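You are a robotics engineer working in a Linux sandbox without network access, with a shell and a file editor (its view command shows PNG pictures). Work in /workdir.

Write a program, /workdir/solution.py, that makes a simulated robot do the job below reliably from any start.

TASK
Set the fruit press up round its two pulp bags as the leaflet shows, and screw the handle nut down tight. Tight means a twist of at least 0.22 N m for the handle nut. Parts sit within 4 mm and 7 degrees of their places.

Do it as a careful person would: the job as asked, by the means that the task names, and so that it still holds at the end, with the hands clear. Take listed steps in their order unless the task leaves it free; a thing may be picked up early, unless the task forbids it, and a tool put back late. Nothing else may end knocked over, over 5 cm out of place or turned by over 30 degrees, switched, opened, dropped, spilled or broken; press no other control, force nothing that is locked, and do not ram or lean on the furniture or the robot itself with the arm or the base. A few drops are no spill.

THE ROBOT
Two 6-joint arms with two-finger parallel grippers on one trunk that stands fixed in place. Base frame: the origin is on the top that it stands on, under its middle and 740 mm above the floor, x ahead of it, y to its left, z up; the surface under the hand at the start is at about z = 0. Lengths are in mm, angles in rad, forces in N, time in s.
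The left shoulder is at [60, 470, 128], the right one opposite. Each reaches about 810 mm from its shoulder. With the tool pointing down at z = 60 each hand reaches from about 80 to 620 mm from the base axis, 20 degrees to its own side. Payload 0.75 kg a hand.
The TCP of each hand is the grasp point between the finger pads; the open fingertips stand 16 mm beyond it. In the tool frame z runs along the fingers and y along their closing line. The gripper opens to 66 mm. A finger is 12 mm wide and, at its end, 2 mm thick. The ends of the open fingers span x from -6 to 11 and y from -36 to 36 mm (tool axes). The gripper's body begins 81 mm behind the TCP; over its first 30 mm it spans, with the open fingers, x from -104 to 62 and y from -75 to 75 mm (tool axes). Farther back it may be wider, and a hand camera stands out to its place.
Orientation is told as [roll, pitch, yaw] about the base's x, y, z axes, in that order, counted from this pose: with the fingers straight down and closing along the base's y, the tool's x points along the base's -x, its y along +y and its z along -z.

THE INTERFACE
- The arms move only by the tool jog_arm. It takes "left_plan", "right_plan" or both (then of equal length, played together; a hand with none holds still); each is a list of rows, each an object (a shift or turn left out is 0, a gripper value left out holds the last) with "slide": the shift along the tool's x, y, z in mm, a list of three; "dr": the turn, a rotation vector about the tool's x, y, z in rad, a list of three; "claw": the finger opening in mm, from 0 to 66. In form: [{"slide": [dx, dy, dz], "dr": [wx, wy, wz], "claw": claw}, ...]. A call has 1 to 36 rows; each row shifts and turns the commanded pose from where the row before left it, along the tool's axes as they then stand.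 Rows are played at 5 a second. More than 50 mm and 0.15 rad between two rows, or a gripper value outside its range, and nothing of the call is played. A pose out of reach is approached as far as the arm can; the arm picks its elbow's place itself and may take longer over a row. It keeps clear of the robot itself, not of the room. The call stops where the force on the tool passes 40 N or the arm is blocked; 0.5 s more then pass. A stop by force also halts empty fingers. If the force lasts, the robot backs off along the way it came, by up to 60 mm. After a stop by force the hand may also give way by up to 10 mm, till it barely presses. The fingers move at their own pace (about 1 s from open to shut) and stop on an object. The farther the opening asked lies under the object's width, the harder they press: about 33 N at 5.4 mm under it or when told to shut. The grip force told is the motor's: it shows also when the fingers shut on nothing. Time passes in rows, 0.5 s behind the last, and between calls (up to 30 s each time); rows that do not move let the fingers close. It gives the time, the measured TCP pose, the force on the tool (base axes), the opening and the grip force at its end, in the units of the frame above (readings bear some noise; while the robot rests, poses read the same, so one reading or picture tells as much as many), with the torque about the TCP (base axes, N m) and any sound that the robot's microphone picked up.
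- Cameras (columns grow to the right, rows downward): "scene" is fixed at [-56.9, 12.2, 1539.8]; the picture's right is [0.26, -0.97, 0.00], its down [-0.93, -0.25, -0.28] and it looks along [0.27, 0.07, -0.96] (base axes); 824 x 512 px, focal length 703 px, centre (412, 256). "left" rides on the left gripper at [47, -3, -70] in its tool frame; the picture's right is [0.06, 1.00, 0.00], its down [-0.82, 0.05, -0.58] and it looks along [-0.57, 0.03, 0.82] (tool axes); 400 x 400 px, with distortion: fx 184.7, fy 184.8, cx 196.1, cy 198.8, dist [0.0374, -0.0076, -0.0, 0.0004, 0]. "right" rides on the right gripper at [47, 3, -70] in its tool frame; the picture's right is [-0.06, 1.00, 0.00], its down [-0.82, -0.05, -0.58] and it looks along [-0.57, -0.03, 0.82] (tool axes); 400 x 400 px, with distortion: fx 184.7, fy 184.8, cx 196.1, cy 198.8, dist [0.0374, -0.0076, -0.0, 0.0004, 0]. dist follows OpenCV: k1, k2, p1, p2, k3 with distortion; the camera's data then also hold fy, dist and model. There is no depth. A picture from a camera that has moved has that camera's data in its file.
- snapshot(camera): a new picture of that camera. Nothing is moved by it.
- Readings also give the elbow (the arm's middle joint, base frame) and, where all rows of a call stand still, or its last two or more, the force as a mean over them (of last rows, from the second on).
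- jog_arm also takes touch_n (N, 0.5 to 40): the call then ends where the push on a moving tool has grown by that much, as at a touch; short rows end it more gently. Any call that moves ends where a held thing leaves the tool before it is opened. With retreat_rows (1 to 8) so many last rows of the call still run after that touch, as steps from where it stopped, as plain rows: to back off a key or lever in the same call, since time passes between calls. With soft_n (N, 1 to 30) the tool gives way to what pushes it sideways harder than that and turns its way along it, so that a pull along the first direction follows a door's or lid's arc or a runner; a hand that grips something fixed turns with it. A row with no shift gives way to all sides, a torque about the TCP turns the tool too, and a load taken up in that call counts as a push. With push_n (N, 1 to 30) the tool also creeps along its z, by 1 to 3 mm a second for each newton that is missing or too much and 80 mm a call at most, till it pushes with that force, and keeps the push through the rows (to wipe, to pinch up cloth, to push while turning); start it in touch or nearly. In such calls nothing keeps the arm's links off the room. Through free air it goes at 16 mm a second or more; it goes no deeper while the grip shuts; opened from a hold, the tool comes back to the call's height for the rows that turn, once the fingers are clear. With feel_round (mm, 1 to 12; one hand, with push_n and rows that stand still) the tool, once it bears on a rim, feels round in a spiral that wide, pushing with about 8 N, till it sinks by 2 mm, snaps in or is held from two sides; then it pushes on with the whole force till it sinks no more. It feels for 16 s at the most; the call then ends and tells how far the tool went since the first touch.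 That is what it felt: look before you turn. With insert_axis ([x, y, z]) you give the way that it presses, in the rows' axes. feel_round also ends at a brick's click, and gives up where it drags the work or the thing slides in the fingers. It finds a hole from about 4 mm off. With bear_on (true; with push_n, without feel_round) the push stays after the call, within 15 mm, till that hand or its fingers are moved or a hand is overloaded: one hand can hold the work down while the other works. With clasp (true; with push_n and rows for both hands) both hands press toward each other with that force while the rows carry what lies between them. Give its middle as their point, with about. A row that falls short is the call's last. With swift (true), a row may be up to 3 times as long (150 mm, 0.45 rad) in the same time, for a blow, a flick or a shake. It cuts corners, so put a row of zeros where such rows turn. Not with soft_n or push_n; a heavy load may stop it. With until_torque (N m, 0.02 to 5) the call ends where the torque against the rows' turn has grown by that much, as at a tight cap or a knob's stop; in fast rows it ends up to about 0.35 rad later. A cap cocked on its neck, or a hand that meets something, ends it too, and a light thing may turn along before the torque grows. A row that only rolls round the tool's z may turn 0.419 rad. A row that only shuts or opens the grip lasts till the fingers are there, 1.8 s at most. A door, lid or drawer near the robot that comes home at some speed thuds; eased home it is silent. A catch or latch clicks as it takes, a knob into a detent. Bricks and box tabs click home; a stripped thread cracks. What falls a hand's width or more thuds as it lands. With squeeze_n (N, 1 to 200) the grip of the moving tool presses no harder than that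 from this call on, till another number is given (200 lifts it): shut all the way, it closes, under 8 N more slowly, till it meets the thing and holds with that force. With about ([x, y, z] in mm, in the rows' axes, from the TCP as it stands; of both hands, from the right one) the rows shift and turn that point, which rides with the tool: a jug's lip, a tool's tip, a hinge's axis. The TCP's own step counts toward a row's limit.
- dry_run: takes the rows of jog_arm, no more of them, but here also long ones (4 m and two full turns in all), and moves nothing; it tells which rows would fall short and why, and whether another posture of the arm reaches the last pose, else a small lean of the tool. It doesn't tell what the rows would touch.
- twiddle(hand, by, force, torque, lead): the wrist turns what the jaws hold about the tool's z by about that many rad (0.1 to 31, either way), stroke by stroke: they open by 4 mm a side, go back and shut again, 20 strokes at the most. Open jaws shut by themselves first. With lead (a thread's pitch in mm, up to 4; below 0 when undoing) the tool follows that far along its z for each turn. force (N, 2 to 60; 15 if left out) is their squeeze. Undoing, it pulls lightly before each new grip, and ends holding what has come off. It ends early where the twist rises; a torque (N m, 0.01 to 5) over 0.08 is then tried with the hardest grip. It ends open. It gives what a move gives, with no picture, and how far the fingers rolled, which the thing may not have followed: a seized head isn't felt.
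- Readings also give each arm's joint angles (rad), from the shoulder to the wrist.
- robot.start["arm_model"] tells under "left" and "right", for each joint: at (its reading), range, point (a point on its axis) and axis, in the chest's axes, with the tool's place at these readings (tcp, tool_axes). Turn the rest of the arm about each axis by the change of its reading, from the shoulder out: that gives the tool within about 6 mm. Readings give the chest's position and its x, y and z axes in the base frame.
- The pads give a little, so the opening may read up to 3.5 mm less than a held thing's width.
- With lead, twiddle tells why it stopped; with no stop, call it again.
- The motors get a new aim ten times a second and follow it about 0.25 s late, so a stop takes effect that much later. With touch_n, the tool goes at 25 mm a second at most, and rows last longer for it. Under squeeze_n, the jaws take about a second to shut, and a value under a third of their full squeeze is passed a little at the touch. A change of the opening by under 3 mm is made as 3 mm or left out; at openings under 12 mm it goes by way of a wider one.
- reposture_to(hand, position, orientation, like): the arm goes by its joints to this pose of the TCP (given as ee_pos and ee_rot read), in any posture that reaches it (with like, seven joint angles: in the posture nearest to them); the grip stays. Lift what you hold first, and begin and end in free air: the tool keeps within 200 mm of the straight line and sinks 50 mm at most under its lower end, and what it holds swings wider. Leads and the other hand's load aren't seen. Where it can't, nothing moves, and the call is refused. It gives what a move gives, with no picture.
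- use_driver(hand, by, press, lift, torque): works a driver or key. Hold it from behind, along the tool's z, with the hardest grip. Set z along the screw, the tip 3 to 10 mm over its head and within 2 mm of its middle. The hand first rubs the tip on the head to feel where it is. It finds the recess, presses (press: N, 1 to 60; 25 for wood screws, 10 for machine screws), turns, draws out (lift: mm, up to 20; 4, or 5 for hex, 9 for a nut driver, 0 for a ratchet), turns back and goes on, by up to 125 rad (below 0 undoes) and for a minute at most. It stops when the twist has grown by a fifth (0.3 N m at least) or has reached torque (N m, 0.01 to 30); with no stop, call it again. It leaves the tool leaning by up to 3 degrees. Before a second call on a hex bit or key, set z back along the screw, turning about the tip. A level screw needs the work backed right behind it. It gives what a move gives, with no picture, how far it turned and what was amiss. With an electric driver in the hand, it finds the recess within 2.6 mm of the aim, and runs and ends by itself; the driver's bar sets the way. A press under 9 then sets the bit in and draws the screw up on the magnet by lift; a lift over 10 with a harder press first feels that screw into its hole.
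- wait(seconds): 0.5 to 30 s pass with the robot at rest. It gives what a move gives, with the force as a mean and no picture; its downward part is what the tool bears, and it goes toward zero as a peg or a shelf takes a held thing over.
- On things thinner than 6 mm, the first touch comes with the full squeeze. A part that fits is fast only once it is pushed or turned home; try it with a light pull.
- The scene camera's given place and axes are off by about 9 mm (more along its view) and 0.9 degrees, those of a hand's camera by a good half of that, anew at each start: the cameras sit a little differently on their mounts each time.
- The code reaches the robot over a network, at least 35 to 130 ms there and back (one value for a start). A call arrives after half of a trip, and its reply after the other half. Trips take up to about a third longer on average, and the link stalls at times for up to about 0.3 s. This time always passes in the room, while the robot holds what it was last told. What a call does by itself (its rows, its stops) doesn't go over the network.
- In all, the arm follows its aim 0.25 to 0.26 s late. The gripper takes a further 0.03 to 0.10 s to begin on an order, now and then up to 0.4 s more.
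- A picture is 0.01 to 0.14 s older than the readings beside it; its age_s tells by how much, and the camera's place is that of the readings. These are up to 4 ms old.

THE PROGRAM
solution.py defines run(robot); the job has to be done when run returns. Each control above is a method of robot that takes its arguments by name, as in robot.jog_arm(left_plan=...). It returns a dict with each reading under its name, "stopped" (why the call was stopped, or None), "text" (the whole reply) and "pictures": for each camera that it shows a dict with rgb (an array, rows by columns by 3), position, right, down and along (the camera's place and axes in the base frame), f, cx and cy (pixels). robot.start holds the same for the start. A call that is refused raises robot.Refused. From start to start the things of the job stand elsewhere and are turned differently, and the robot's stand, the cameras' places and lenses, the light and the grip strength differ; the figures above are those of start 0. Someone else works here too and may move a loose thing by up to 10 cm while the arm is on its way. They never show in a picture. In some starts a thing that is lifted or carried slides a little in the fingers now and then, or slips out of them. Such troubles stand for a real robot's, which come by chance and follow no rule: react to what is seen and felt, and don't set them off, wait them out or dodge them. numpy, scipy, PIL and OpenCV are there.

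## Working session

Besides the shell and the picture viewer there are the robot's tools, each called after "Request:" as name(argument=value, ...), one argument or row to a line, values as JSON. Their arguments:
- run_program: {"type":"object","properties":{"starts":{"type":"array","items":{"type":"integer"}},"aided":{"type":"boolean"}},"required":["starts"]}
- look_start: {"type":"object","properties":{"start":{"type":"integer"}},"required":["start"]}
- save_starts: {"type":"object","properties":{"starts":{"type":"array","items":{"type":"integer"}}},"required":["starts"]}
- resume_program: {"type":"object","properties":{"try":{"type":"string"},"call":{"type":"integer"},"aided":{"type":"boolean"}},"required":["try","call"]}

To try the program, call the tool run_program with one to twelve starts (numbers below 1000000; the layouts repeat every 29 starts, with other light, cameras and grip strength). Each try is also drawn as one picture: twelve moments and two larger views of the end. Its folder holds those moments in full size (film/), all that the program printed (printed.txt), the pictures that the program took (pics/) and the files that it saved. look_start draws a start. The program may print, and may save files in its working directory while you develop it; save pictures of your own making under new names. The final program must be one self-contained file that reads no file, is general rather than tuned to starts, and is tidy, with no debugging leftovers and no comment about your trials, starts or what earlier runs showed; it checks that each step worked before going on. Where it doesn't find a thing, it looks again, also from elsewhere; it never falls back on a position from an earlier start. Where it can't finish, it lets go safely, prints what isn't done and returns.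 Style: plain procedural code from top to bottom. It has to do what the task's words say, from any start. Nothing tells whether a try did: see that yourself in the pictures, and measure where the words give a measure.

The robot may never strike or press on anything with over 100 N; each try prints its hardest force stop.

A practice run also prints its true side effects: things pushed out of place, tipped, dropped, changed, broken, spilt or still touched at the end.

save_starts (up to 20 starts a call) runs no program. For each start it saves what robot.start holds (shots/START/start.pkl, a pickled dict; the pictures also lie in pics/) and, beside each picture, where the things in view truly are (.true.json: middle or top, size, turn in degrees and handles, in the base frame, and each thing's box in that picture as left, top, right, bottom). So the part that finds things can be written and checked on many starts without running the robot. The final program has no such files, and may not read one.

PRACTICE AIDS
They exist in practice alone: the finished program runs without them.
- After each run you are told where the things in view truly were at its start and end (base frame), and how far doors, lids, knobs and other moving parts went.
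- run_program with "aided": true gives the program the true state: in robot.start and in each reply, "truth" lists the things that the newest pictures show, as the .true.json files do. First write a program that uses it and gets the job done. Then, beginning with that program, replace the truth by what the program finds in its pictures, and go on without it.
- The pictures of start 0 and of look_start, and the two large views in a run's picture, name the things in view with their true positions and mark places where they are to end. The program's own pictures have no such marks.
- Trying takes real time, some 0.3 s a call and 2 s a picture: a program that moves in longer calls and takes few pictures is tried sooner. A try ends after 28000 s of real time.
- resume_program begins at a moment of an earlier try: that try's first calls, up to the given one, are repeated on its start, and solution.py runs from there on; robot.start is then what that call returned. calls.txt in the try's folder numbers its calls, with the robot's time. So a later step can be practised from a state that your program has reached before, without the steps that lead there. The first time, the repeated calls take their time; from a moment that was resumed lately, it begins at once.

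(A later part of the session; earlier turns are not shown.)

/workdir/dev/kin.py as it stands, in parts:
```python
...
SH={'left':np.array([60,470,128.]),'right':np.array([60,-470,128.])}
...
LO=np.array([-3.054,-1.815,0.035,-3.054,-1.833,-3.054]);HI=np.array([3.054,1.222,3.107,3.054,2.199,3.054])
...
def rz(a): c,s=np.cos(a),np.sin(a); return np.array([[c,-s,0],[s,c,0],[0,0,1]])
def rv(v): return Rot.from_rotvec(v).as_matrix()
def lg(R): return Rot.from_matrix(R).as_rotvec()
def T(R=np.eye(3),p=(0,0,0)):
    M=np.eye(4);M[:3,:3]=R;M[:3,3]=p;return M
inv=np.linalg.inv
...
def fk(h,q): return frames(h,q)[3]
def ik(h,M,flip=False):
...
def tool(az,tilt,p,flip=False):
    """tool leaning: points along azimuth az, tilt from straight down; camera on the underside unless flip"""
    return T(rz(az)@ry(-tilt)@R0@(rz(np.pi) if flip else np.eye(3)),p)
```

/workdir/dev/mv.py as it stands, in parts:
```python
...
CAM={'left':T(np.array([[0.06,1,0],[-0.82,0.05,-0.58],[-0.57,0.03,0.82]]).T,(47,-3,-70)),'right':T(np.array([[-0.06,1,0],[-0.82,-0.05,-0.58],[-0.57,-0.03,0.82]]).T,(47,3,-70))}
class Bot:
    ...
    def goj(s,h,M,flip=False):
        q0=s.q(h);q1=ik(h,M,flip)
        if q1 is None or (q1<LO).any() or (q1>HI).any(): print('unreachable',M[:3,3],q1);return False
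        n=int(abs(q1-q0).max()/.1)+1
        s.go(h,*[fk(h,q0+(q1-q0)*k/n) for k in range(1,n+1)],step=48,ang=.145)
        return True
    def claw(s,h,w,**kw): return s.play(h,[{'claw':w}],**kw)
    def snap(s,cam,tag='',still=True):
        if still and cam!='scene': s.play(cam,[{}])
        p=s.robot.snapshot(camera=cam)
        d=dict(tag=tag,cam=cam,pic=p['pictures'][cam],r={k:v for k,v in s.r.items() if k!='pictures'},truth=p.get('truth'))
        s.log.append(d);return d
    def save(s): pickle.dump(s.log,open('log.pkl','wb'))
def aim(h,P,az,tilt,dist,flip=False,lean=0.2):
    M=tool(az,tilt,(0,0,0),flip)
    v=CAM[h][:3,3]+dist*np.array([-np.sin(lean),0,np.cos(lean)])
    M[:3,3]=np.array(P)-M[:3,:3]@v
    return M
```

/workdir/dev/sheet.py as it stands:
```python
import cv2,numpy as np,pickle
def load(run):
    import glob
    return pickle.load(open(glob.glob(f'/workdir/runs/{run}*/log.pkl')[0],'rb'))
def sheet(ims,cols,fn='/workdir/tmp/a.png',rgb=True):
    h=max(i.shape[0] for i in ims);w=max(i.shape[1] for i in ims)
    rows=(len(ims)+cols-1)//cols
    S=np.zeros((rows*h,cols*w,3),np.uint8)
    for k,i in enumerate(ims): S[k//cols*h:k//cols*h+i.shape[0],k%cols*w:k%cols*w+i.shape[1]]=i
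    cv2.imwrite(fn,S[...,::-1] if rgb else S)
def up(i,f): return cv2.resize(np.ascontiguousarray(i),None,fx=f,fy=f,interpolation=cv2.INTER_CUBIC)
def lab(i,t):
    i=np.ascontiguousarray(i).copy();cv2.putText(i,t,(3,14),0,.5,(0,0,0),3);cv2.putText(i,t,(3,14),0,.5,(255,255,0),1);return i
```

View /workdir/tmp/a.png

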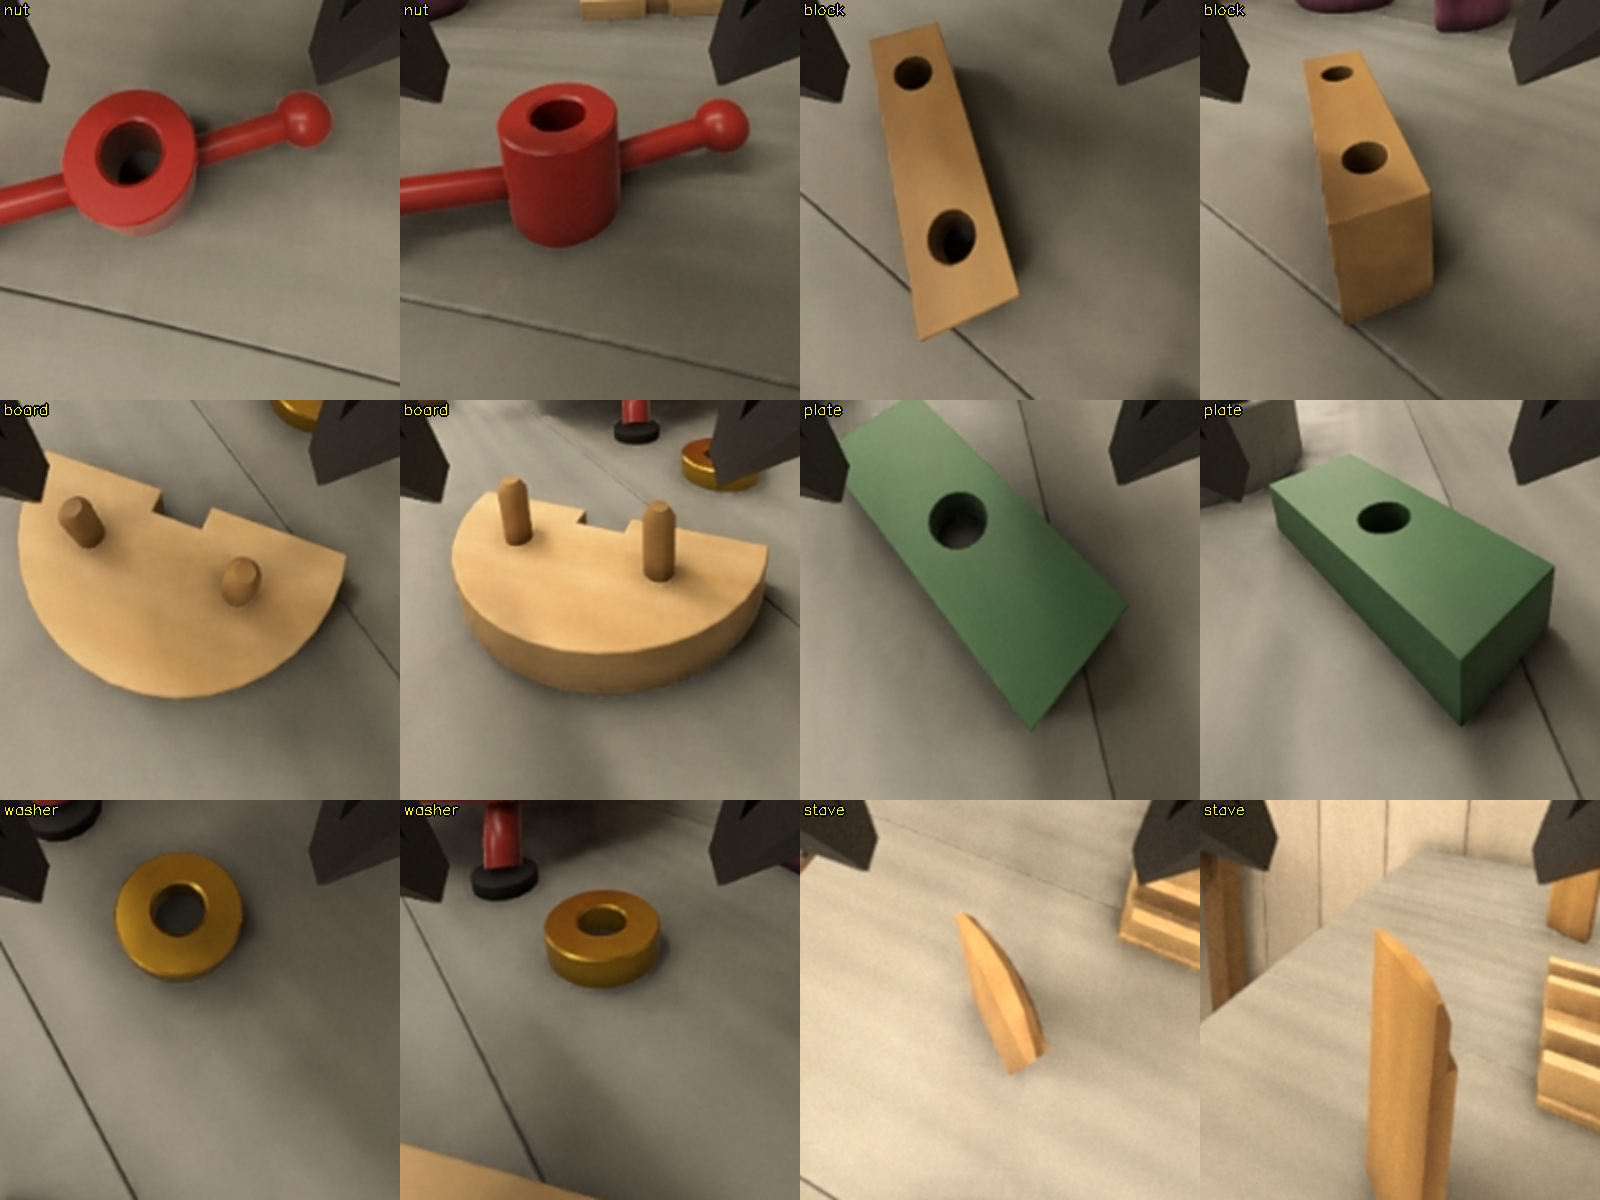

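View /workdir/tmp/b.png

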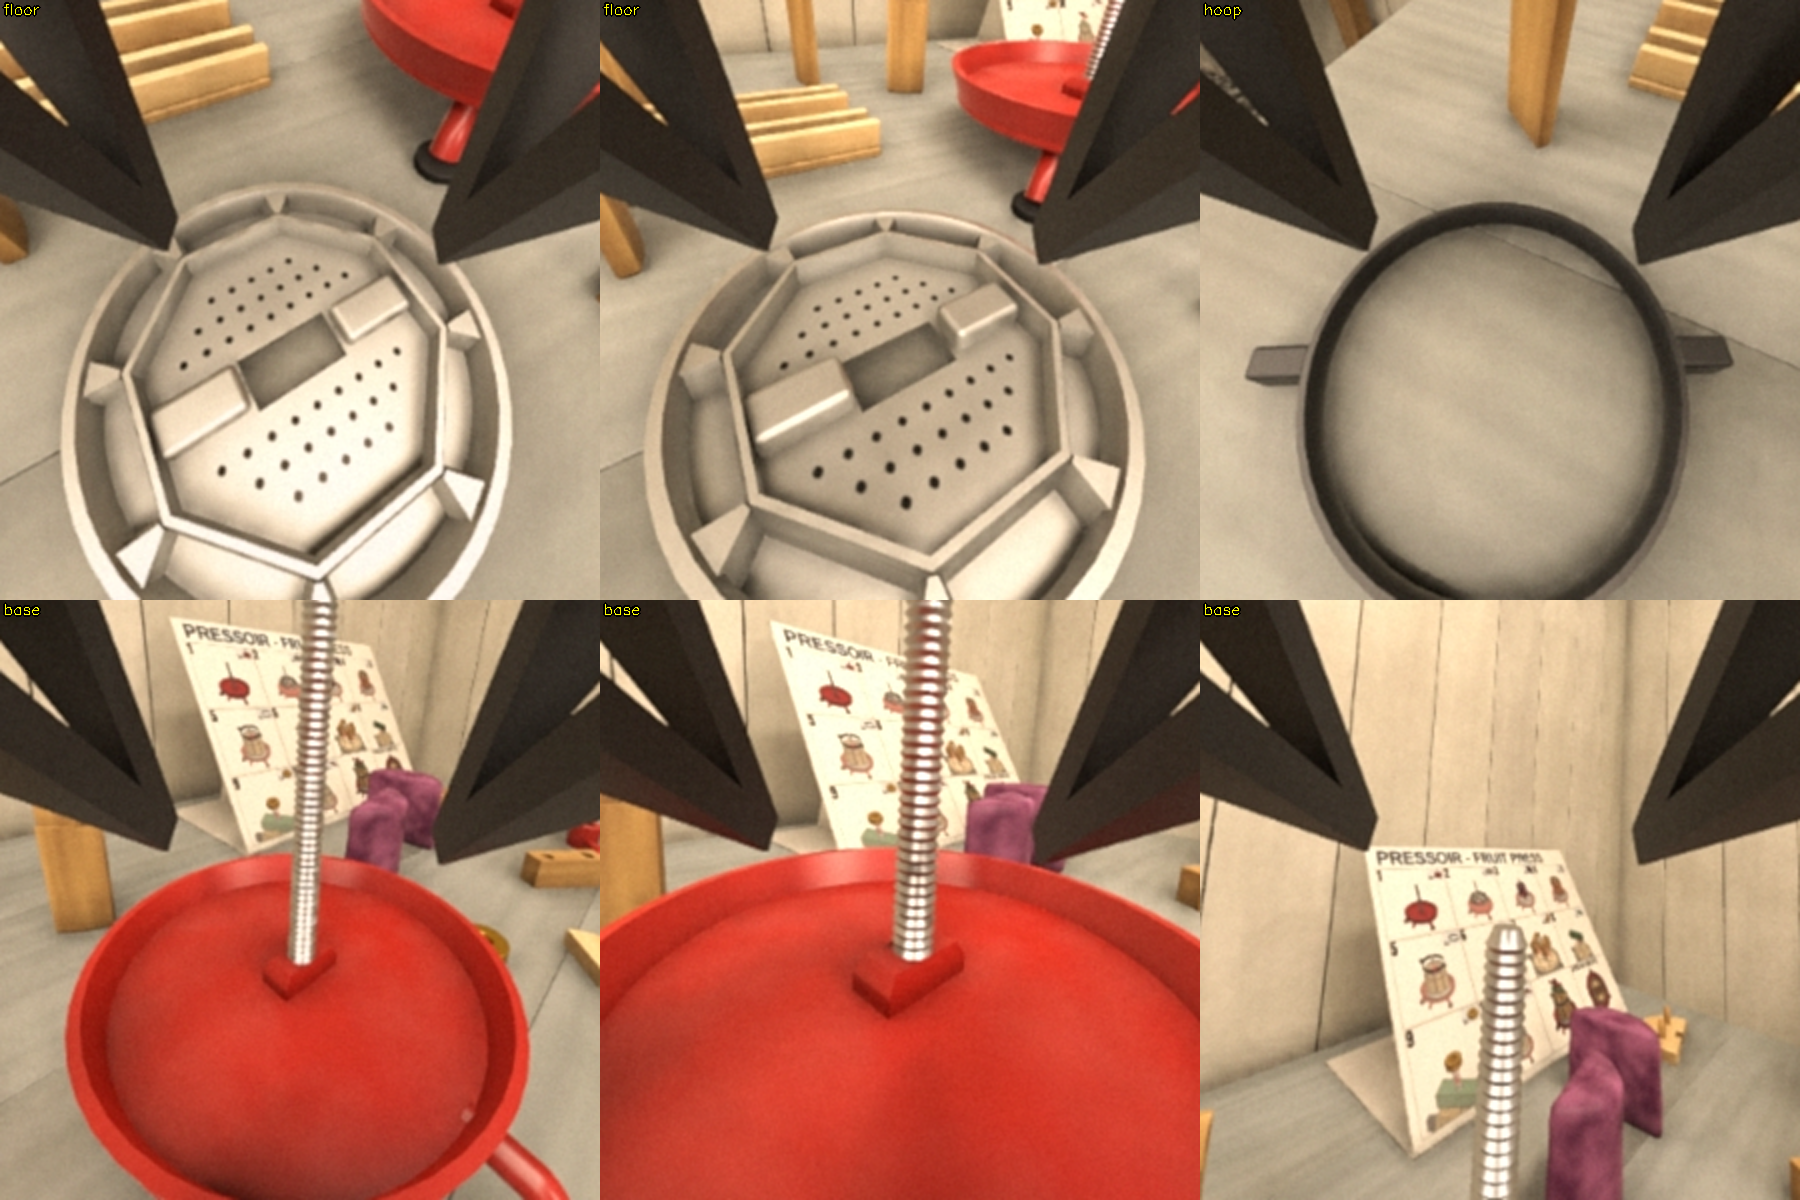

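```bash
cd /workdir
cat > dev/fit.py <<'EOF'
import numpy as np,cv2
from kin import *
def ring(r,z,n=32,c=(0,0),a0=0):
    a=a0+np.arange(n)*2*np.pi/n
    return np.c_[c[0]+r*np.cos(a),c[1]+r*np.sin(a),np.full(n,float(z))]
def poly(P,z): return np.c_[np.array(P,float),np.full(len(P),float(z))]
def rect(a,b,z,c=(0,0)): return poly(np.array([[a,b],[-a,b],[-a,-b],[a,-b]])+c,z)
def loft(rings,closed=False):
    """rings ccw seen from above, going up the outside"""
    n=len(rings[0]);V=np.vstack(rings);F=[];m=len(rings)
    for k in range(m if closed else m-1):
        a,b=k*n,(k+1)%m*n
        for i in range(n):
            j=(i+1)%n;F+=[(a+i,a+j,b+j),(a+i,b+j,b+i)]
    if not closed:
        V=np.vstack([V,rings[0].mean(0),rings[-1].mean(0)])
        for i in range(n):
            j=(i+1)%n;F+=[(m*n,j,i),(m*n+1,(m-1)*n+i,(m-1)*n+j)]
    return V,np.array(F)
def lathe(prof,n=32,c=(0,0),closed=False): return loft([ring(r,z,n,c) for r,z in prof],closed)
def prism(P,z0,z1): return loft([poly(P,z0),poly(P,z1)])
def moved(s,M): return s[0]@M[:3,:3].T+M[:3,3],s[1]
def model(solids,lines=(),quiet=(),sharp=.85):
    V=[];F=[];o=0;nq=0
    for s in list(solids)+list(quiet):
        V.append(s[0]);F.append(s[1]+o);o+=len(s[0])
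    nf=sum(len(s[1]) for s in solids)
    V=np.vstack(V);F=np.vstack(F)
    N=np.cross(V[F[:,1]]-V[F[:,0]],V[F[:,2]]-V[F[:,0]]);N/=np.linalg.norm(N,axis=1)[:,None]+1e-12
    e=np.vstack([F[:nf,[0,1]],F[:nf,[1,2]],F[:nf,[2,0]]]);f=np.tile(np.arange(nf),3)
    k=np.argsort(e.min(1)*o+e.max(1),kind='stable');i,j=k[0::2],k[1::2]
    d=(N[f[i]]*N[f[j]]).sum(1);keep=d<.9999
    A,B,N1,N2,S=V[e[i,0]][keep],V[e[i,1]][keep],N[f[i]][keep],N[f[j]][keep],(d<sharp)[keep]
    for L in lines:
        u=np.tile([0,0,1.],(len(L),1));A=np.vstack([A,L]);B=np.vstack([B,np.roll(L,-1,0)]);N1=np.vstack([N1,u]);N2=np.vstack([N2,u]);S=np.r_[S,np.ones(len(L),bool)]
    return dict(V=V,F=F,N=N,A=A,B=B,N1=N1,N2=N2,S=S,keep=keep)
def campose(p):
    U,_,Vt=np.linalg.svd(np.array([p['right'],p['down'],p['along']]).T);return T(U@Vt,p['position'])
def proj(p,X):
    z=np.maximum(X[...,2],1e-3);x=np.clip(X[...,0]/z,-50,50);y=np.clip(X[...,1]/z,-50,50)
    if p.get('dist') is not None:
        k1,k2,p1,p2,k3=p['dist'];r2=np.minimum(x*x+y*y,3);g=1+k1*r2+k2*r2*r2+k3*r2**3
        x,y=x*g+2*p1*x*y+p2*(r2+2*x*x),y*g+p1*(r2+2*y*y)+2*p2*x*y
    return np.stack([x*p['f']+p['cx']+PIX,y*p.get('fy',p['f'])+p['cy']+PIX],-1)
PIX=0.0
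def ray(p,uv):
    uv=np.asarray(uv,float);X=np.concatenate([np.zeros(uv.shape),np.ones(uv.shape[:-1]+(1,))],-1)
    for i in range(12): X[...,:2]+=(uv-proj(p,X))/p['f']
    return X
def app(M,X): return X@M[:3,:3].T+M[:3,3]
def hidden(X,tris,tol=.8):
    """X points, tris (m,3,3) in camera frame"""
    a,b,c=tris[:,0],tris[:,1],tris[:,2]
    n=np.cross(b-a,c-a);d=(n*a).sum(1);k=d<0;a,b,c,n,d=a[k],b[k],c[k],n[k],d[k]
    X=X.astype(np.float32);f=lambda u,v:X@np.cross(u,v).T.astype(np.float32)
    Xn=X*(1-tol/np.linalg.norm(X,axis=1))[:,None]
    return ((f(a,b)<=0)&(f(b,c)<=0)&(f(c,a)<=0)&(Xn@n.T<d)).any(1)
def samples(p,m,M,occ=None,mask=None,gap=3.):
    """edge samples: index, fraction, silhouette flag"""
    c=inv(M)[:3,3];w=c-m['A'];wn=np.linalg.norm(w,axis=1);f1=(w*m['N1']).sum(1)/wn;f2=(w*m['N2']).sum(1)/wn
    sil=(f1>0)!=(f2>0);k=np.where(sil|(m['S']&(f1>0)&(f2>0)))[0]
    a,b=app(M,m['A'][k]),app(M,m['B'][k]);ok=(a[:,2]>5)|(b[:,2]>5);k,a,b=k[ok],a[ok],b[ok]
    L=np.minimum(np.linalg.norm(proj(p,a)-proj(p,b),axis=1),400)/gap;cs=np.r_[0,np.cumsum(L)];s=np.arange(.5,cs[-1]);i=np.searchsorted(cs,s)-1;t=(s-cs[i])/L[i]
    X=a[i]+(b[i]-a[i])*t[:,None];uv=proj(p,X);H,W=p['rgb'].shape[:2]
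    ok=(X[:,2]>5)&(uv[:,0]>3)&(uv[:,0]<W-4)&(uv[:,1]>3)&(uv[:,1]<H-4)
    if mask is not None: ok[ok]=~mask[np.round(uv[ok,1]).astype(int),np.round(uv[ok,0]).astype(int)]
    tr=app(M,m['V'])[m['F']]
    if occ is not None: tr=np.vstack([tr,occ])
    ok[ok]=~hidden(X[ok],tr)
    return k[i][ok],t[ok],sil[k[i]][ok]
def pts(m,i,t): return m['A'][i]+(m['B'][i]-m['A'][i])*t[:,None],m['B'][i]-m['A'][i]
def normals(p,M,X,D):
    Xc=app(M,X);uv=proj(p,Xc);tn=proj(p,Xc+.01*(D/np.linalg.norm(D,axis=1)[:,None])@M[:3,:3].T)-uv;tn/=np.linalg.norm(tn,axis=1)[:,None]+1e-12
    return uv,np.c_[-tn[:,1],tn[:,0]]
def search(p,uv,n,R,thr=2.5):
    if 'f32' not in p: p['f32']=cv2.GaussianBlur(p['rgb'].astype(np.float32),(0,0),.6)
    s=np.arange(-R-1,R+1.01,.5);tn=np.c_[n[:,1],-n[:,0]];P=0
    for o in (-1.2,0,1.2):
        q=(uv[:,None]+s[None,:,None]*n[:,None]+o*tn[:,None]).astype(np.float32)
        P=P+cv2.remap(p['f32'],q[...,0],q[...,1],cv2.INTER_CUBIC,borderMode=cv2.BORDER_REPLICATE)/3
    g=np.linalg.norm(P[:,2:]-P[:,:-2],axis=2)/1.732;s=s[1:-1]
    l,c,r=g[:,:-2],g[:,1:-1],g[:,2:];pk=(c>l)&(c>=r)&(c>thr)
    off=s[1:-1]+.25*(l-r)/np.minimum(l-2*c+r,-1e-6)
    st=np.where(pk,c,0);k=np.argsort(-st,1)[:,:4]
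    return np.take_along_axis(off,k,1),np.take_along_axis(st,k,1)
def step(x): return T(rv(x[3:]),x[:3])
def fitpose(p,m,M,sig=(10,10,10,.1,.1,.1),Rs=(12,8,5,3,2),occ=None,mask=None,ctr=(0,0,0)):
    """M: model->camera. perturbation in the model frame"""
    M0=M.copy();W0=np.diag(1/np.array(sig,float)**2)
    for R in Rs:
        i,t,sil=samples(p,m,M,occ,mask)
        if len(i)<8: return M,None
        X,D=pts(m,i,t);uv,n=normals(p,M,X,D);off,st=search(p,uv,n,R)
        for it,sg in enumerate(np.geomspace(R/2,max(R/5,.35),4)):
            cur=((proj(p,app(M,X))-uv)*n).sum(1)
            J=np.stack([((proj(p,app(M@step(e),X))-uv)*n).sum(1)-cur for e in np.diag([.01]*3+[1e-4]*3)],1)/np.array([.01]*3+[1e-4]*3)
            d=off-cur[:,None];w=np.minimum(st/10,1.5)*np.exp(-.5*(d/sg)**2);ws=w.sum(1);r=(w*d).sum(1)/(ws+1e-9);ww=ws/(ws+.3)/max(sg,.6)**2
            E=inv(M0)@M;x=np.r_[E[:3,3],lg(E[:3,:3])]
            H=J.T@(J*ww[:,None]);M=M@step(np.linalg.solve(H+W0,J.T@(ww*r)-W0@x))
    good=(np.abs(d)<1)&(st>0)
    return M,dict(n=len(i),frac=good.any(1).mean(),H=H,uv=uv,nrm=n,r=r,ws=ws,i=i,t=t,rms=np.sqrt((r[good.any(1)]**2).mean()))
def fingermask(p):
    g=p['rgb'].max(2)<60;g[:140]=False
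    g=cv2.morphologyEx(g.astype(np.uint8),cv2.MORPH_OPEN,np.ones((5,5)))
    n,l=cv2.connectedComponents(g);keep=set(l[200:,0])|set(l[200:,-1])|set(l[-1]);keep.discard(0)
    return cv2.dilate(np.isin(l,list(keep)).astype(np.uint8),np.ones((7,7)))>0
def overlay(p,items,f=3,box=None,mask=None,pad=15,size=None):
    U=[]
    for m,M in items:
        i,t,sil=samples(p,m,M,None,mask,gap=2);U.append(proj(p,app(M,pts(m,i,t)[0])))
    U=np.vstack(U);H,W=p['rgb'].shape[:2]
    if box is None:
        lo=np.maximum(U.min(0)-pad,0).astype(int) if len(U) else (0,0);hi=np.minimum(U.max(0)+pad,[W,H]).astype(int) if len(U) else (W,H);box=(*lo,*hi)
    if size: f=size/max(box[2]-box[0],box[3]-box[1])
    im=cv2.resize(np.ascontiguousarray(p['rgb'][box[1]:box[3],box[0]:box[2]]),None,fx=f,fy=f,interpolation=cv2.INTER_CUBIC)
    for u in U: cv2.circle(im,tuple(np.round(((u-box[:2]+.5)*f-.5)*8).astype(int)),7,(0,255,255),-1,cv2.LINE_AA,3)
    return im
def topview(p,M,z,half=90,s=5):
    g=np.arange(-half*s,half*s)/s;X=np.stack(np.broadcast_arrays(g[None],-g[:,None],float(z)),-1);uv=proj(p,app(M,X)).astype(np.float32)
    im=cv2.remap(p['rgb'],uv[...,0],uv[...,1],cv2.INTER_CUBIC)
    for a in range(-half//10*10+10,half,10):
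        for b in range(-half//10*10+10,half,10): cv2.drawMarker(im,((a+half)*s,(b+half)*s),(0,0,255) if a and b else (255,0,0),cv2.MARKER_CROSS,5)
    return im
EOF
cat > tmp/t1.py <<'EOF'
import sys;sys.path.insert(0,'dev')
from sheet import *;from fit import *
np.set_printoptions(precision=2,suppress=True)
L=load('005')
m=model([lathe([(80,0),(80,24),(76,24),(76,8)],48)])
W=T(rz(np.radians(-89)),(287,329,0));ims=[]
for k in (22,23,24):
    p=L[k]['pic'];M0=inv(campose(p))@W
    M,i=fitpose(p,m,M0,sig=(20,20,20,.1,.1,.001),Rs=(20,15,12,8,5,3,2),mask=fingermask(p))
    E=inv(campose(p))@W@inv(M);print(i['frac'],i['rms'],E[:3,3],np.degrees(lg(E[:3,:3])))
    ims.append(overlay(p,[(m,M)],size=500))
    if k==23: tv=[topview(p,M,24),topview(p,M,8)]
sheet(ims,3);sheet(tv,2,'tmp/b.png')
EOF
python3 tmp/t1.py
```

```text
0.6974063400576369 0.5230193421275048 [-23.63 -17.48  -9.38] [-2.92  1.13  0.79]
0.5336134453781513 0.5578269975527369 [-76.48  -4.57  15.9 ] [ 1.59 20.06 13.98]
0.7076023391812866 0.4318355926640518 [-2.42 -7.34 -0.89] [-1.97 -0.6  -0.78]
```

View /workdir/tmp/a.png

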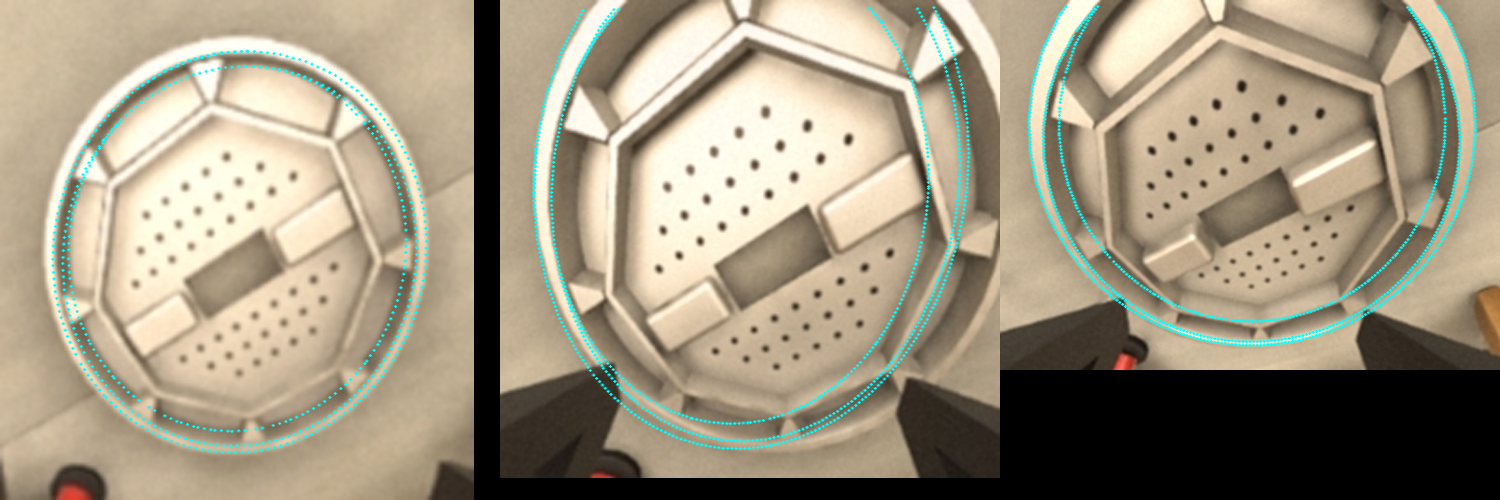

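```bash
cd /workdir; cat > solution.py <<'EOF'
import sys;sys.path.insert(0,'/workdir/dev')
from mv import *
D=np.radians
HP=np.array([[0,36,16],[0,-36,16],[-104,21,-90],[-104,-21,-90],[62,0,-58],[30,75,-81],[30,-75,-81],[-40,75,-81],[-40,-75,-81],[0,0,-100],[0,0,-200],[-104,0,-135],[0,0,0],[0,0,-50]],float)
def safe(h,q,zmin=150):
    if (q<LO+.05).any() or (q>HI-.05).any() or q[2]<.35: return False
    M=fk(h,q);P=HP@M[:3,:3].T+M[:3,3]
    if P[:,2].min()<zmin: return False
    if ((np.hypot(P[:,0]-395,P[:,1]-100)<70)&(P[:,2]<300)).any(): return False
    if ((P[:,0]>560+P[:,2]*.6)&(P[:,1]<30)&(P[:,2]<300)).any() or P[:,0].max()>740 or P[:,1].min()<-560: return False
    if (np.hypot(P[:,0],P[:,1])<170).any() or (np.hypot(*(P-SH[h])[:,:2].T)<150).any(): return False
    return True
def visit(b,h,P,n,dist,tl,tag,rng,zmin=150,roll=np.pi,azs=None):
    for k in range(n):
        best=None
        for it in range(3000):
            az=rng.uniform(-np.pi,np.pi) if azs is None else azs[k]+rng.normal()*.15
            M=tool(az,D(rng.uniform(*tl)),(0,0,0))@T(rz(rng.choice([0,np.pi,0,rng.uniform(-roll,roll)])))
            ln=rng.uniform(.05,.35);M[:3,3]=np.array(P)-M[:3,:3]@(CAM[h][:3,3]+rng.uniform(*dist)*np.array([-np.sin(ln),0,np.cos(ln)]))
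            q=ik(h,M);q0=b.q(h)
            if q is None or q[4]<.35 or abs(q[3])>1.7 or not safe(h,q,zmin): continue
            if all(safe(h,q0+(q-q0)*t,zmin-10) for t in np.linspace(.1,1,12)): best=M;break
        if best is None: print('none',tag,k);continue
        b.goj(h,best);b.snap(h,tag)
def run(robot):
    b=Bot(robot);rng=np.random.default_rng(1)
    b.goj('right',tool(0.3,.3,(300,-350,280)))
    b.goj('left',tool(-.3,0,(300,330,280)))
    for w in (66,50,35,20,8,0):
        b.claw('left',w);b.snap('left','fing')
    b.claw('left',66)
    visit(b,'left',(395,100,70),30,(230,400),(0,55),'base',rng)
    visit(b,'left',(287,329,10),8,(230,300),(0,40),'floor',rng,zmin=145)
    visit(b,'left',(387,592,85),10,(150,200),(30,70),'stave',rng,zmin=145,azs=np.linspace(-1.8,2.5,10))
    b.goj('left',tool(-.3,0,(300,400,280)))
    b.goj('right',tool(0.7,.3,(300,-150,280)))
    visit(b,'right',(395,100,70),30,(230,400),(0,60),'base',rng)
    visit(b,'right',(518,-217,60),8,(150,200),(0,60),'bag',rng,zmin=120,azs=np.linspace(2,-1,8))
    b.goj('right',tool(0.7,.3,(300,-250,280)))
    b.goj('right',aim('right',(230,60,300),D(72),D(90),200))
    for az in (-18,-63,-108):
        b.goj('left',tool(D(az),0,(230,60,240)));b.snap('right','hand')
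    b.goj('left',tool(D(-18),0,(230,60,240)));b.claw('left',0);b.snap('right','hand')
    b.save()
EOF
```

```text
(no output)
```

Request:
run_program(
  starts=[13],
)

```text
start 13: the program ran to its end; ended at 524 s after 390 calls; force stops 0; side effects: none; picture: runs/006_start13/film.png
truly, at the start (base frame, mm): press base middle [395.0, 100.0, 124.0], turned -90.0 degrees; cage floor middle [287.0, 329.0, 12.0], turned -89.0 degrees; oak stave middle [649.0, 423.0, 60.0], turned 68.0 degrees; oak stave middle [511.0, 469.0, 68.0], turned -110.0 degrees; oak stave middle [593.0, 160.0, 60.0], turned 60.0 degrees; oak stave middle [412.0, 424.0, 60.0], turned -174.0 degrees; oak stave middle [583.0, 409.0, 60.0], turned 46.0 degrees; oak stave middle [662.0, 257.0, 60.0], turned 12.0 degrees; oak stave middle [387.0, 592.0, 60.0], turned -128.0 degrees; oak stave middle [657.0, 529.0, 60.0], turned 62.0 degrees; cage hoop middle [245.0, 547.0, 9.0], turned 117.0 degrees; pulp bag middle [476.0, -97.0, 46.0], turned 102.0 degrees; half-moon board middle [248.0, -102.0, 20.0], turned 129.0 degrees; press block middle [203.0, 171.0, 17.0], turned -85.0 degrees; pulp bag middle [518.0, -217.0, 46.0], turned -172.0 degrees; half-moon board middle [542.0, -396.0, 20.0], turned -77.0 degrees
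truly, at the end (base frame, mm): press base middle [395.0, 100.0, 124.0], turned -90.0 degrees; cage floor middle [287.0, 329.0, 12.0], turned -89.0 degrees; oak stave middle [649.0, 423.0, 60.0], turned 68.0 degrees; oak stave middle [511.0, 469.0, 68.0], turned -110.0 degrees; oak stave middle [593.0, 160.0, 60.0], turned 60.0 degrees; oak stave middle [412.0, 424.0, 60.0], turned -174.0 degrees; oak stave middle [583.0, 409.0, 60.0], turned 46.0 degrees; oak stave middle [662.0, 257.0, 60.0], turned 12.0 degrees; oak stave middle [387.0, 592.0, 60.0], turned -128.0 degrees; oak stave middle [657.0, 529.0, 60.0], turned 62.0 degrees; cage hoop middle [245.0, 547.0, 9.0], turned 117.0 degrees; pulp bag middle [476.0, -97.0, 46.0], turned 102.0 degrees; half-moon board middle [248.0, -102.0, 20.0], turned 129.0 degrees; press block middle [203.0, 171.0, 17.0], turned -85.0 degrees; pulp bag middle [518.0, -217.0, 46.0], turned -172.0 degrees; half-moon board middle [542.0, -396.0, 20.0], turned -77.0 degrees
unreachable [193.913 -60.773 307.266] [ 1.253 -0.336  2.331  3.132  0.425 -3.133]
```

```bash
cd /workdir; python3 -c "
import sys;sys.path.insert(0,'dev')
from sheet import *
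L=load('006')
print([(i,l['tag']) for i,l in enumerate(L) if i==0 or L[i-1]['tag']!=l['tag']])
sheet([up(l['pic']['rgb'][0:300,50:350][::-1,::-1],1.5) for l in L if l['tag']=='hand']+[up(l['pic']['rgb'][0:300,50:350][::-1,::-1],1.5) for l in [L[0],L[2],L[4],L[5]]],4)
sheet([up(l['pic']['rgb'][0:200,120:280][::-1,::-1],2) for l in L if l['tag'] in ('stave','bag')],6,'tmp/b.png')
"
```

```text
[(0, 'fing'), (6, 'base'), (36, 'floor'), (44, 'stave'), (54, 'base'), (84, 'bag'), (92, 'hand')]
```

View /workdir/tmp/a.png

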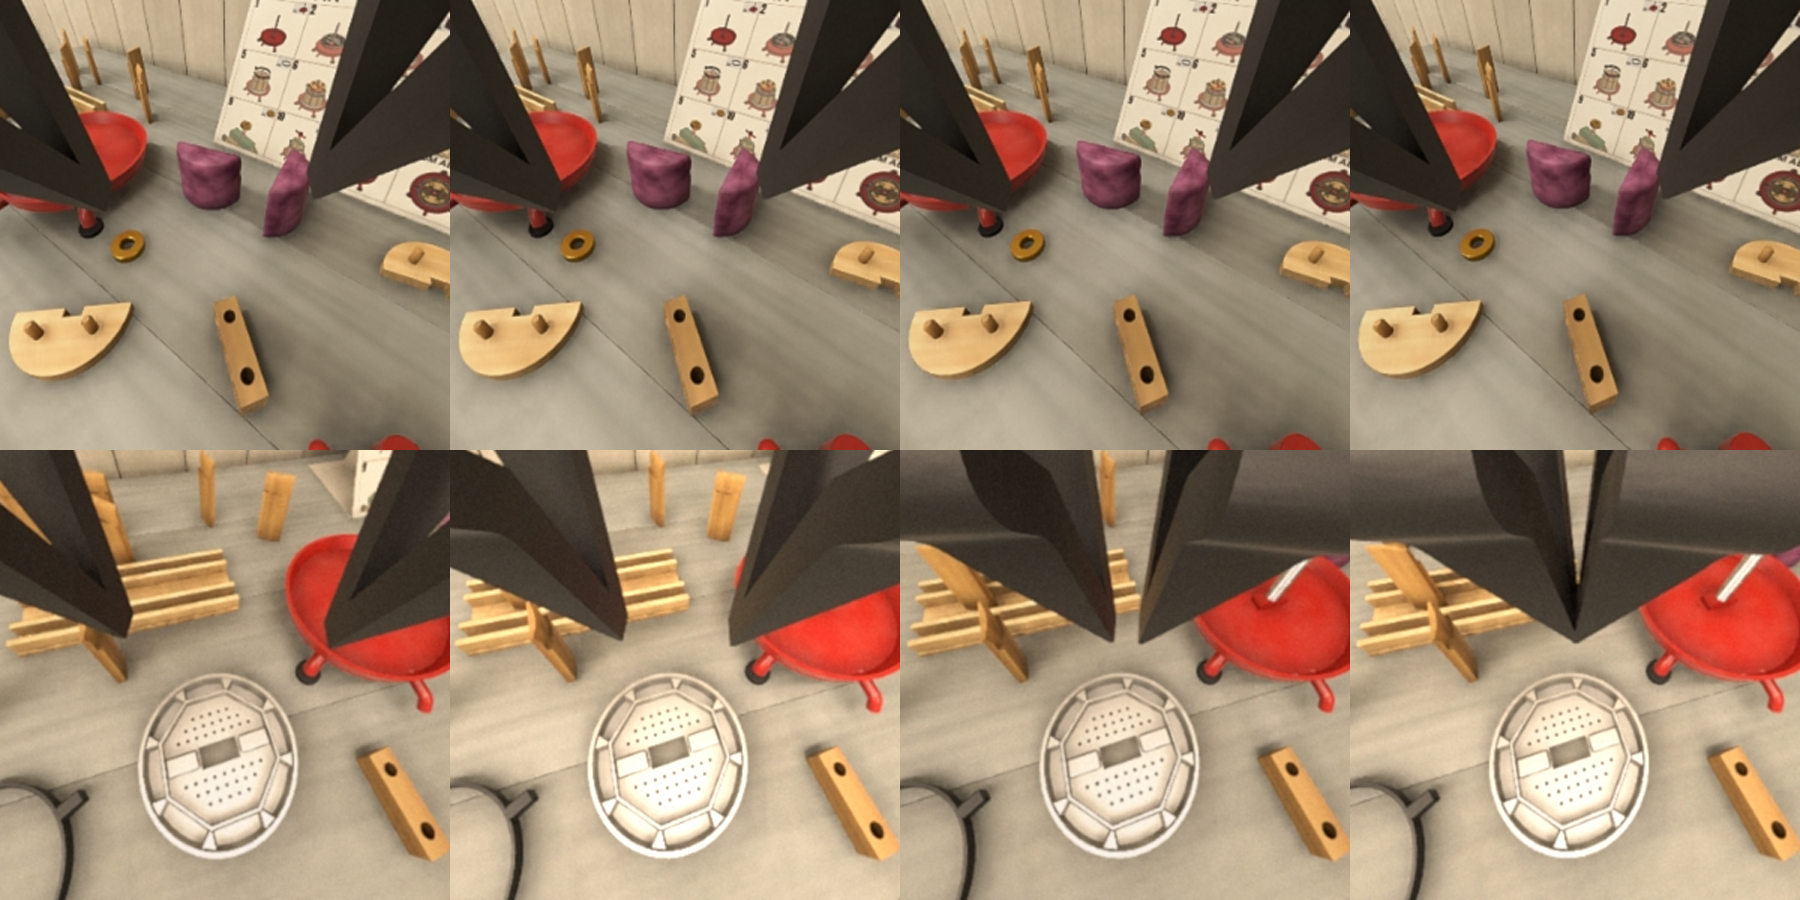

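View /workdir/tmp/b.png

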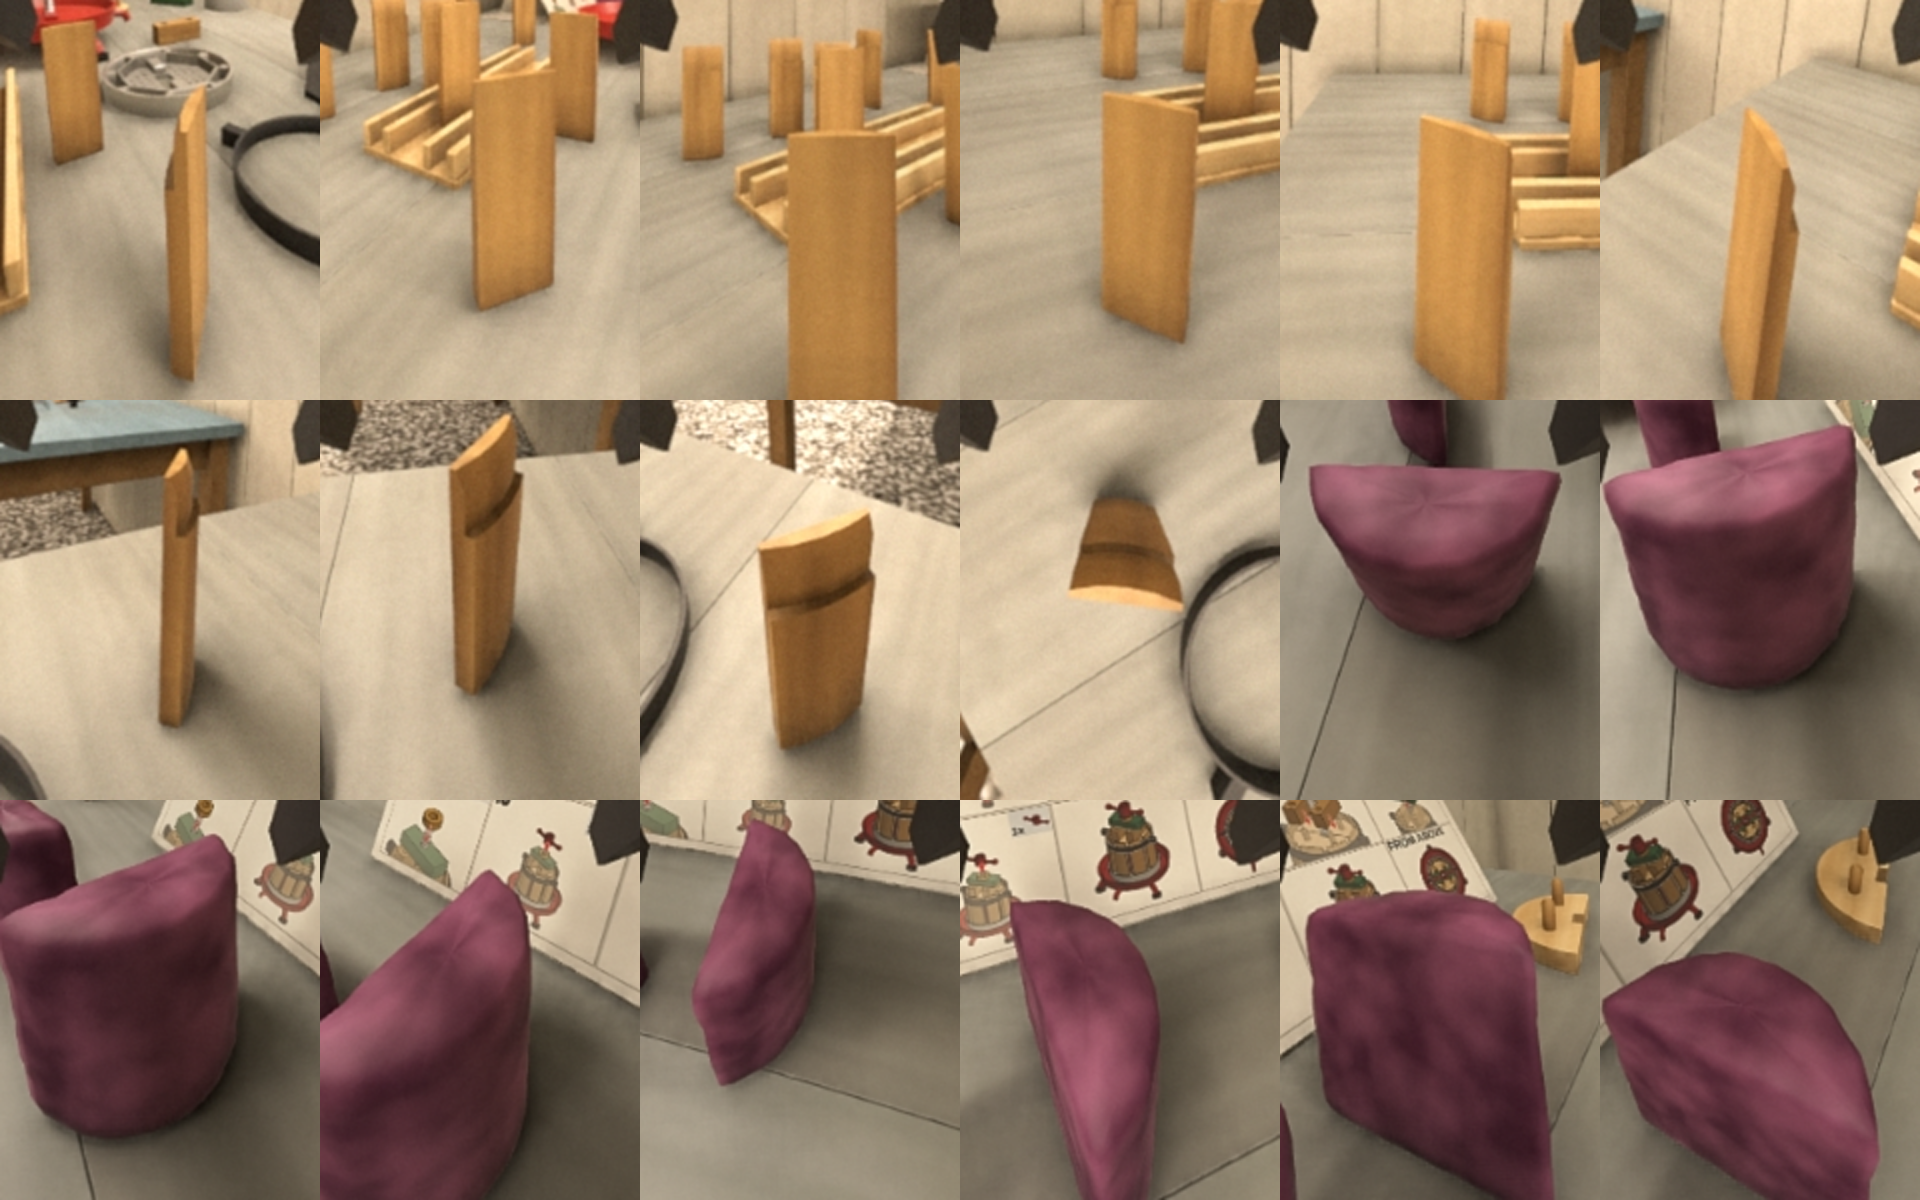

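```bash
cd /workdir; cat >> dev/fit.py <<'EOF'
def coarse(p,m,M,R=30,mask=None,top=3):
    if 'gx' not in p:
        f=cv2.GaussianBlur(p['rgb'].astype(np.float32),(0,0),1.3);gx=cv2.Sobel(f,-1,1,0)/8;gy=cv2.Sobel(f,-1,0,1)/8
        k=(gx*gx+gy*gy).argmax(2)[...,None];gx=np.take_along_axis(gx,k,2)[...,0];gy=np.take_along_axis(gy,k,2)[...,0]
        s=1/(gx*gx+gy*gy+9);c,d=(gx*gx-gy*gy)*s,2*gx*gy*s
        if mask is not None: c[mask]=0;d[mask]=0
        p['gx'],p['gy']=np.pad(c,60),np.pad(d,60)
    i,t,sil=samples(p,m,M,None,mask)
    if len(i)<8: return [M]
    X,D=pts(m,i,t);uv,n=normals(p,M,X,D);u=np.round(uv).astype(int)+60;S=0
    for (a,b),(nx,ny) in zip(u,n): S=S+p['gx'][b-R:b+R+1,a-R:a+R+1]*(nx*nx-ny*ny)+p['gy'][b-R:b+R+1,a-R:a+R+1]*2*nx*ny
    S=S.astype(np.float32);pk=np.argwhere(S==cv2.dilate(S,np.ones((7,7))));pk=pk[np.argsort(-S[pk[:,0],pk[:,1]])[:top]];out=[]
    c=uv.mean(0);z=app(M,X)[:,2].mean()
    for dv,du in pk-R:
        a,b=ray(p,[c,c+[du,dv]]);out.append(T(p=(b-a)*z)@M)
    return out
def bestfit(p,m,M,mask=None,R=30,top=3,Rs=(8,5,3,2),**k):
    res=[fitpose(p,m,M1,Rs=Rs,mask=mask,**k) for M1 in coarse(p,m,M,R,mask,top)]
    res=[r for r in res if r[1]]
    return max(res,key=lambda r:r[1]['frac']) if res else (M,None)
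def shapefit(build,th,views,free,its=(3,2,2),sig=(10,10,10,.1,.1,.1),tsig=3):
    """views: list of [p,M,mask]"""
    th=dict(th);th0=dict(th)
    for R in its:
        m=build(th);ms=[build({**th,k:th[k]+.002}) for k in free];A=np.eye(len(free))/tsig**2;b=np.array([th0[k]-th[k] for k in free])/tsig**2;fr=[]
        for v in views:
            p,M,mask=v[:3];M,inf=fitpose(p,m,M,sig=sig,Rs=(R+1,R),mask=mask);v[1]=M
            if inf is None: continue
            fr.append((inf['frac'],inf['rms']))
            i,t=inf['i'],inf['t'];X,D=pts(m,i,t);uv,n=normals(p,M,X,D);off,st=search(p,uv,n,R);w=np.minimum(st/10,1.5)*np.exp(-.5*(off/(R/2.5))**2);ws=w.sum(1);r=(w*off).sum(1)/(ws+1e-9);ww=ws/(ws+.3)*4
            f=lambda M,X:((proj(p,app(M,X))-uv)*n).sum(1)
            Jp=np.stack([f(M@step(e),X)/1e-4 for e in np.eye(6)*1e-4],1)
            Jt=np.stack([f(M,pts(mm,i,t)[0])/.002 if len(mm['A'])==len(m['A']) else 0*r for mm in ms],1);Jt[abs(Jt)>50]=0
            Hpp=Jp.T@(Jp*ww[:,None])+np.diag(1/np.array(sig,float)**2);Hpt=Jp.T@(Jt*ww[:,None]);K=np.linalg.solve(Hpp,Hpt)
            A+=Jt.T@(Jt*ww[:,None])-Hpt.T@K;b+=Jt.T@(ww*r)-K.T@(Jp.T@(ww*r))
        for k,d in zip(free,np.linalg.solve(A,b)): th[k]+=d
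        print('frac,rms',np.mean(fr,0).round(3),{k:round(float(th[k]),2) for k in free})
    return th
def rod(a,b,r,n=12):
    a,b=np.array(a,float),np.array(b,float);d=b-a;L=np.linalg.norm(d);w=np.cross([0,0,1],d/L);s=np.linalg.norm(w)
    return moved(lathe([(r,0),(r,L)],n),T(rv(w/(s+1e-12)*np.arctan2(s,d[2]/L)),a))
EOF
cat > tmp/t2.py <<'EOF'
import sys;sys.path.insert(0,'dev')
from sheet import *;from fit import *
np.set_printoptions(precision=2,suppress=True)
L=load('006')
def base(t):
    s=[lathe([(t['rb'],t['zb']),(t['ro'],t['zt']),(t['ri'],t['zt']),(t['rf'],t['zf'])],64),lathe([(t['rs'],t['zf']+8),(t['rs'],t['zs']-t['ch']),(t['rt'],t['zs'])],16),
       loft([rect(t['kx'],t['ky'],t['zf']),rect(t['kx'],t['ky'],t['kz'])])]
    for a in (0,120,240): s.append(lathe([(t['fr'],0),(t['fr'],t['fz'])],20,(t['fd']*np.cos(np.radians(a)),t['fd']*np.sin(np.radians(a)))))
    return model(s)
th=dict(rb=106,zb=45,ro=113,zt=72,ri=109,rf=103,zf=52,rs=7,zs=253,ch=6,rt=4,kx=8,ky=16,kz=60,fr=15,fz=7,fd=115)
if __name__=='__main__':
  m=base(th);W=T(p=(395,100,0));ims=[];V=[]
  for k,l in enumerate(L):
    if l['tag']!='base': continue
    p=l['pic'];mk=fingermask(p);M,i=bestfit(p,m,inv(campose(p))@W,mask=mk,sig=(10,10,10,.05,.05,.03))
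    V.append([p,M,mk,k])
  pickle.dump([(v[3],v[1]) for v in V],open('tmp/base0.pkl','wb'))
  sheet([overlay(v[0],[(m,v[1])],size=600,mask=v[2]) for v in V[::10]],3)
EOF
time python3 tmp/t2.py
```

```text
real	0m7.153s
user	0m13.205s
sys	0m0.413s
```

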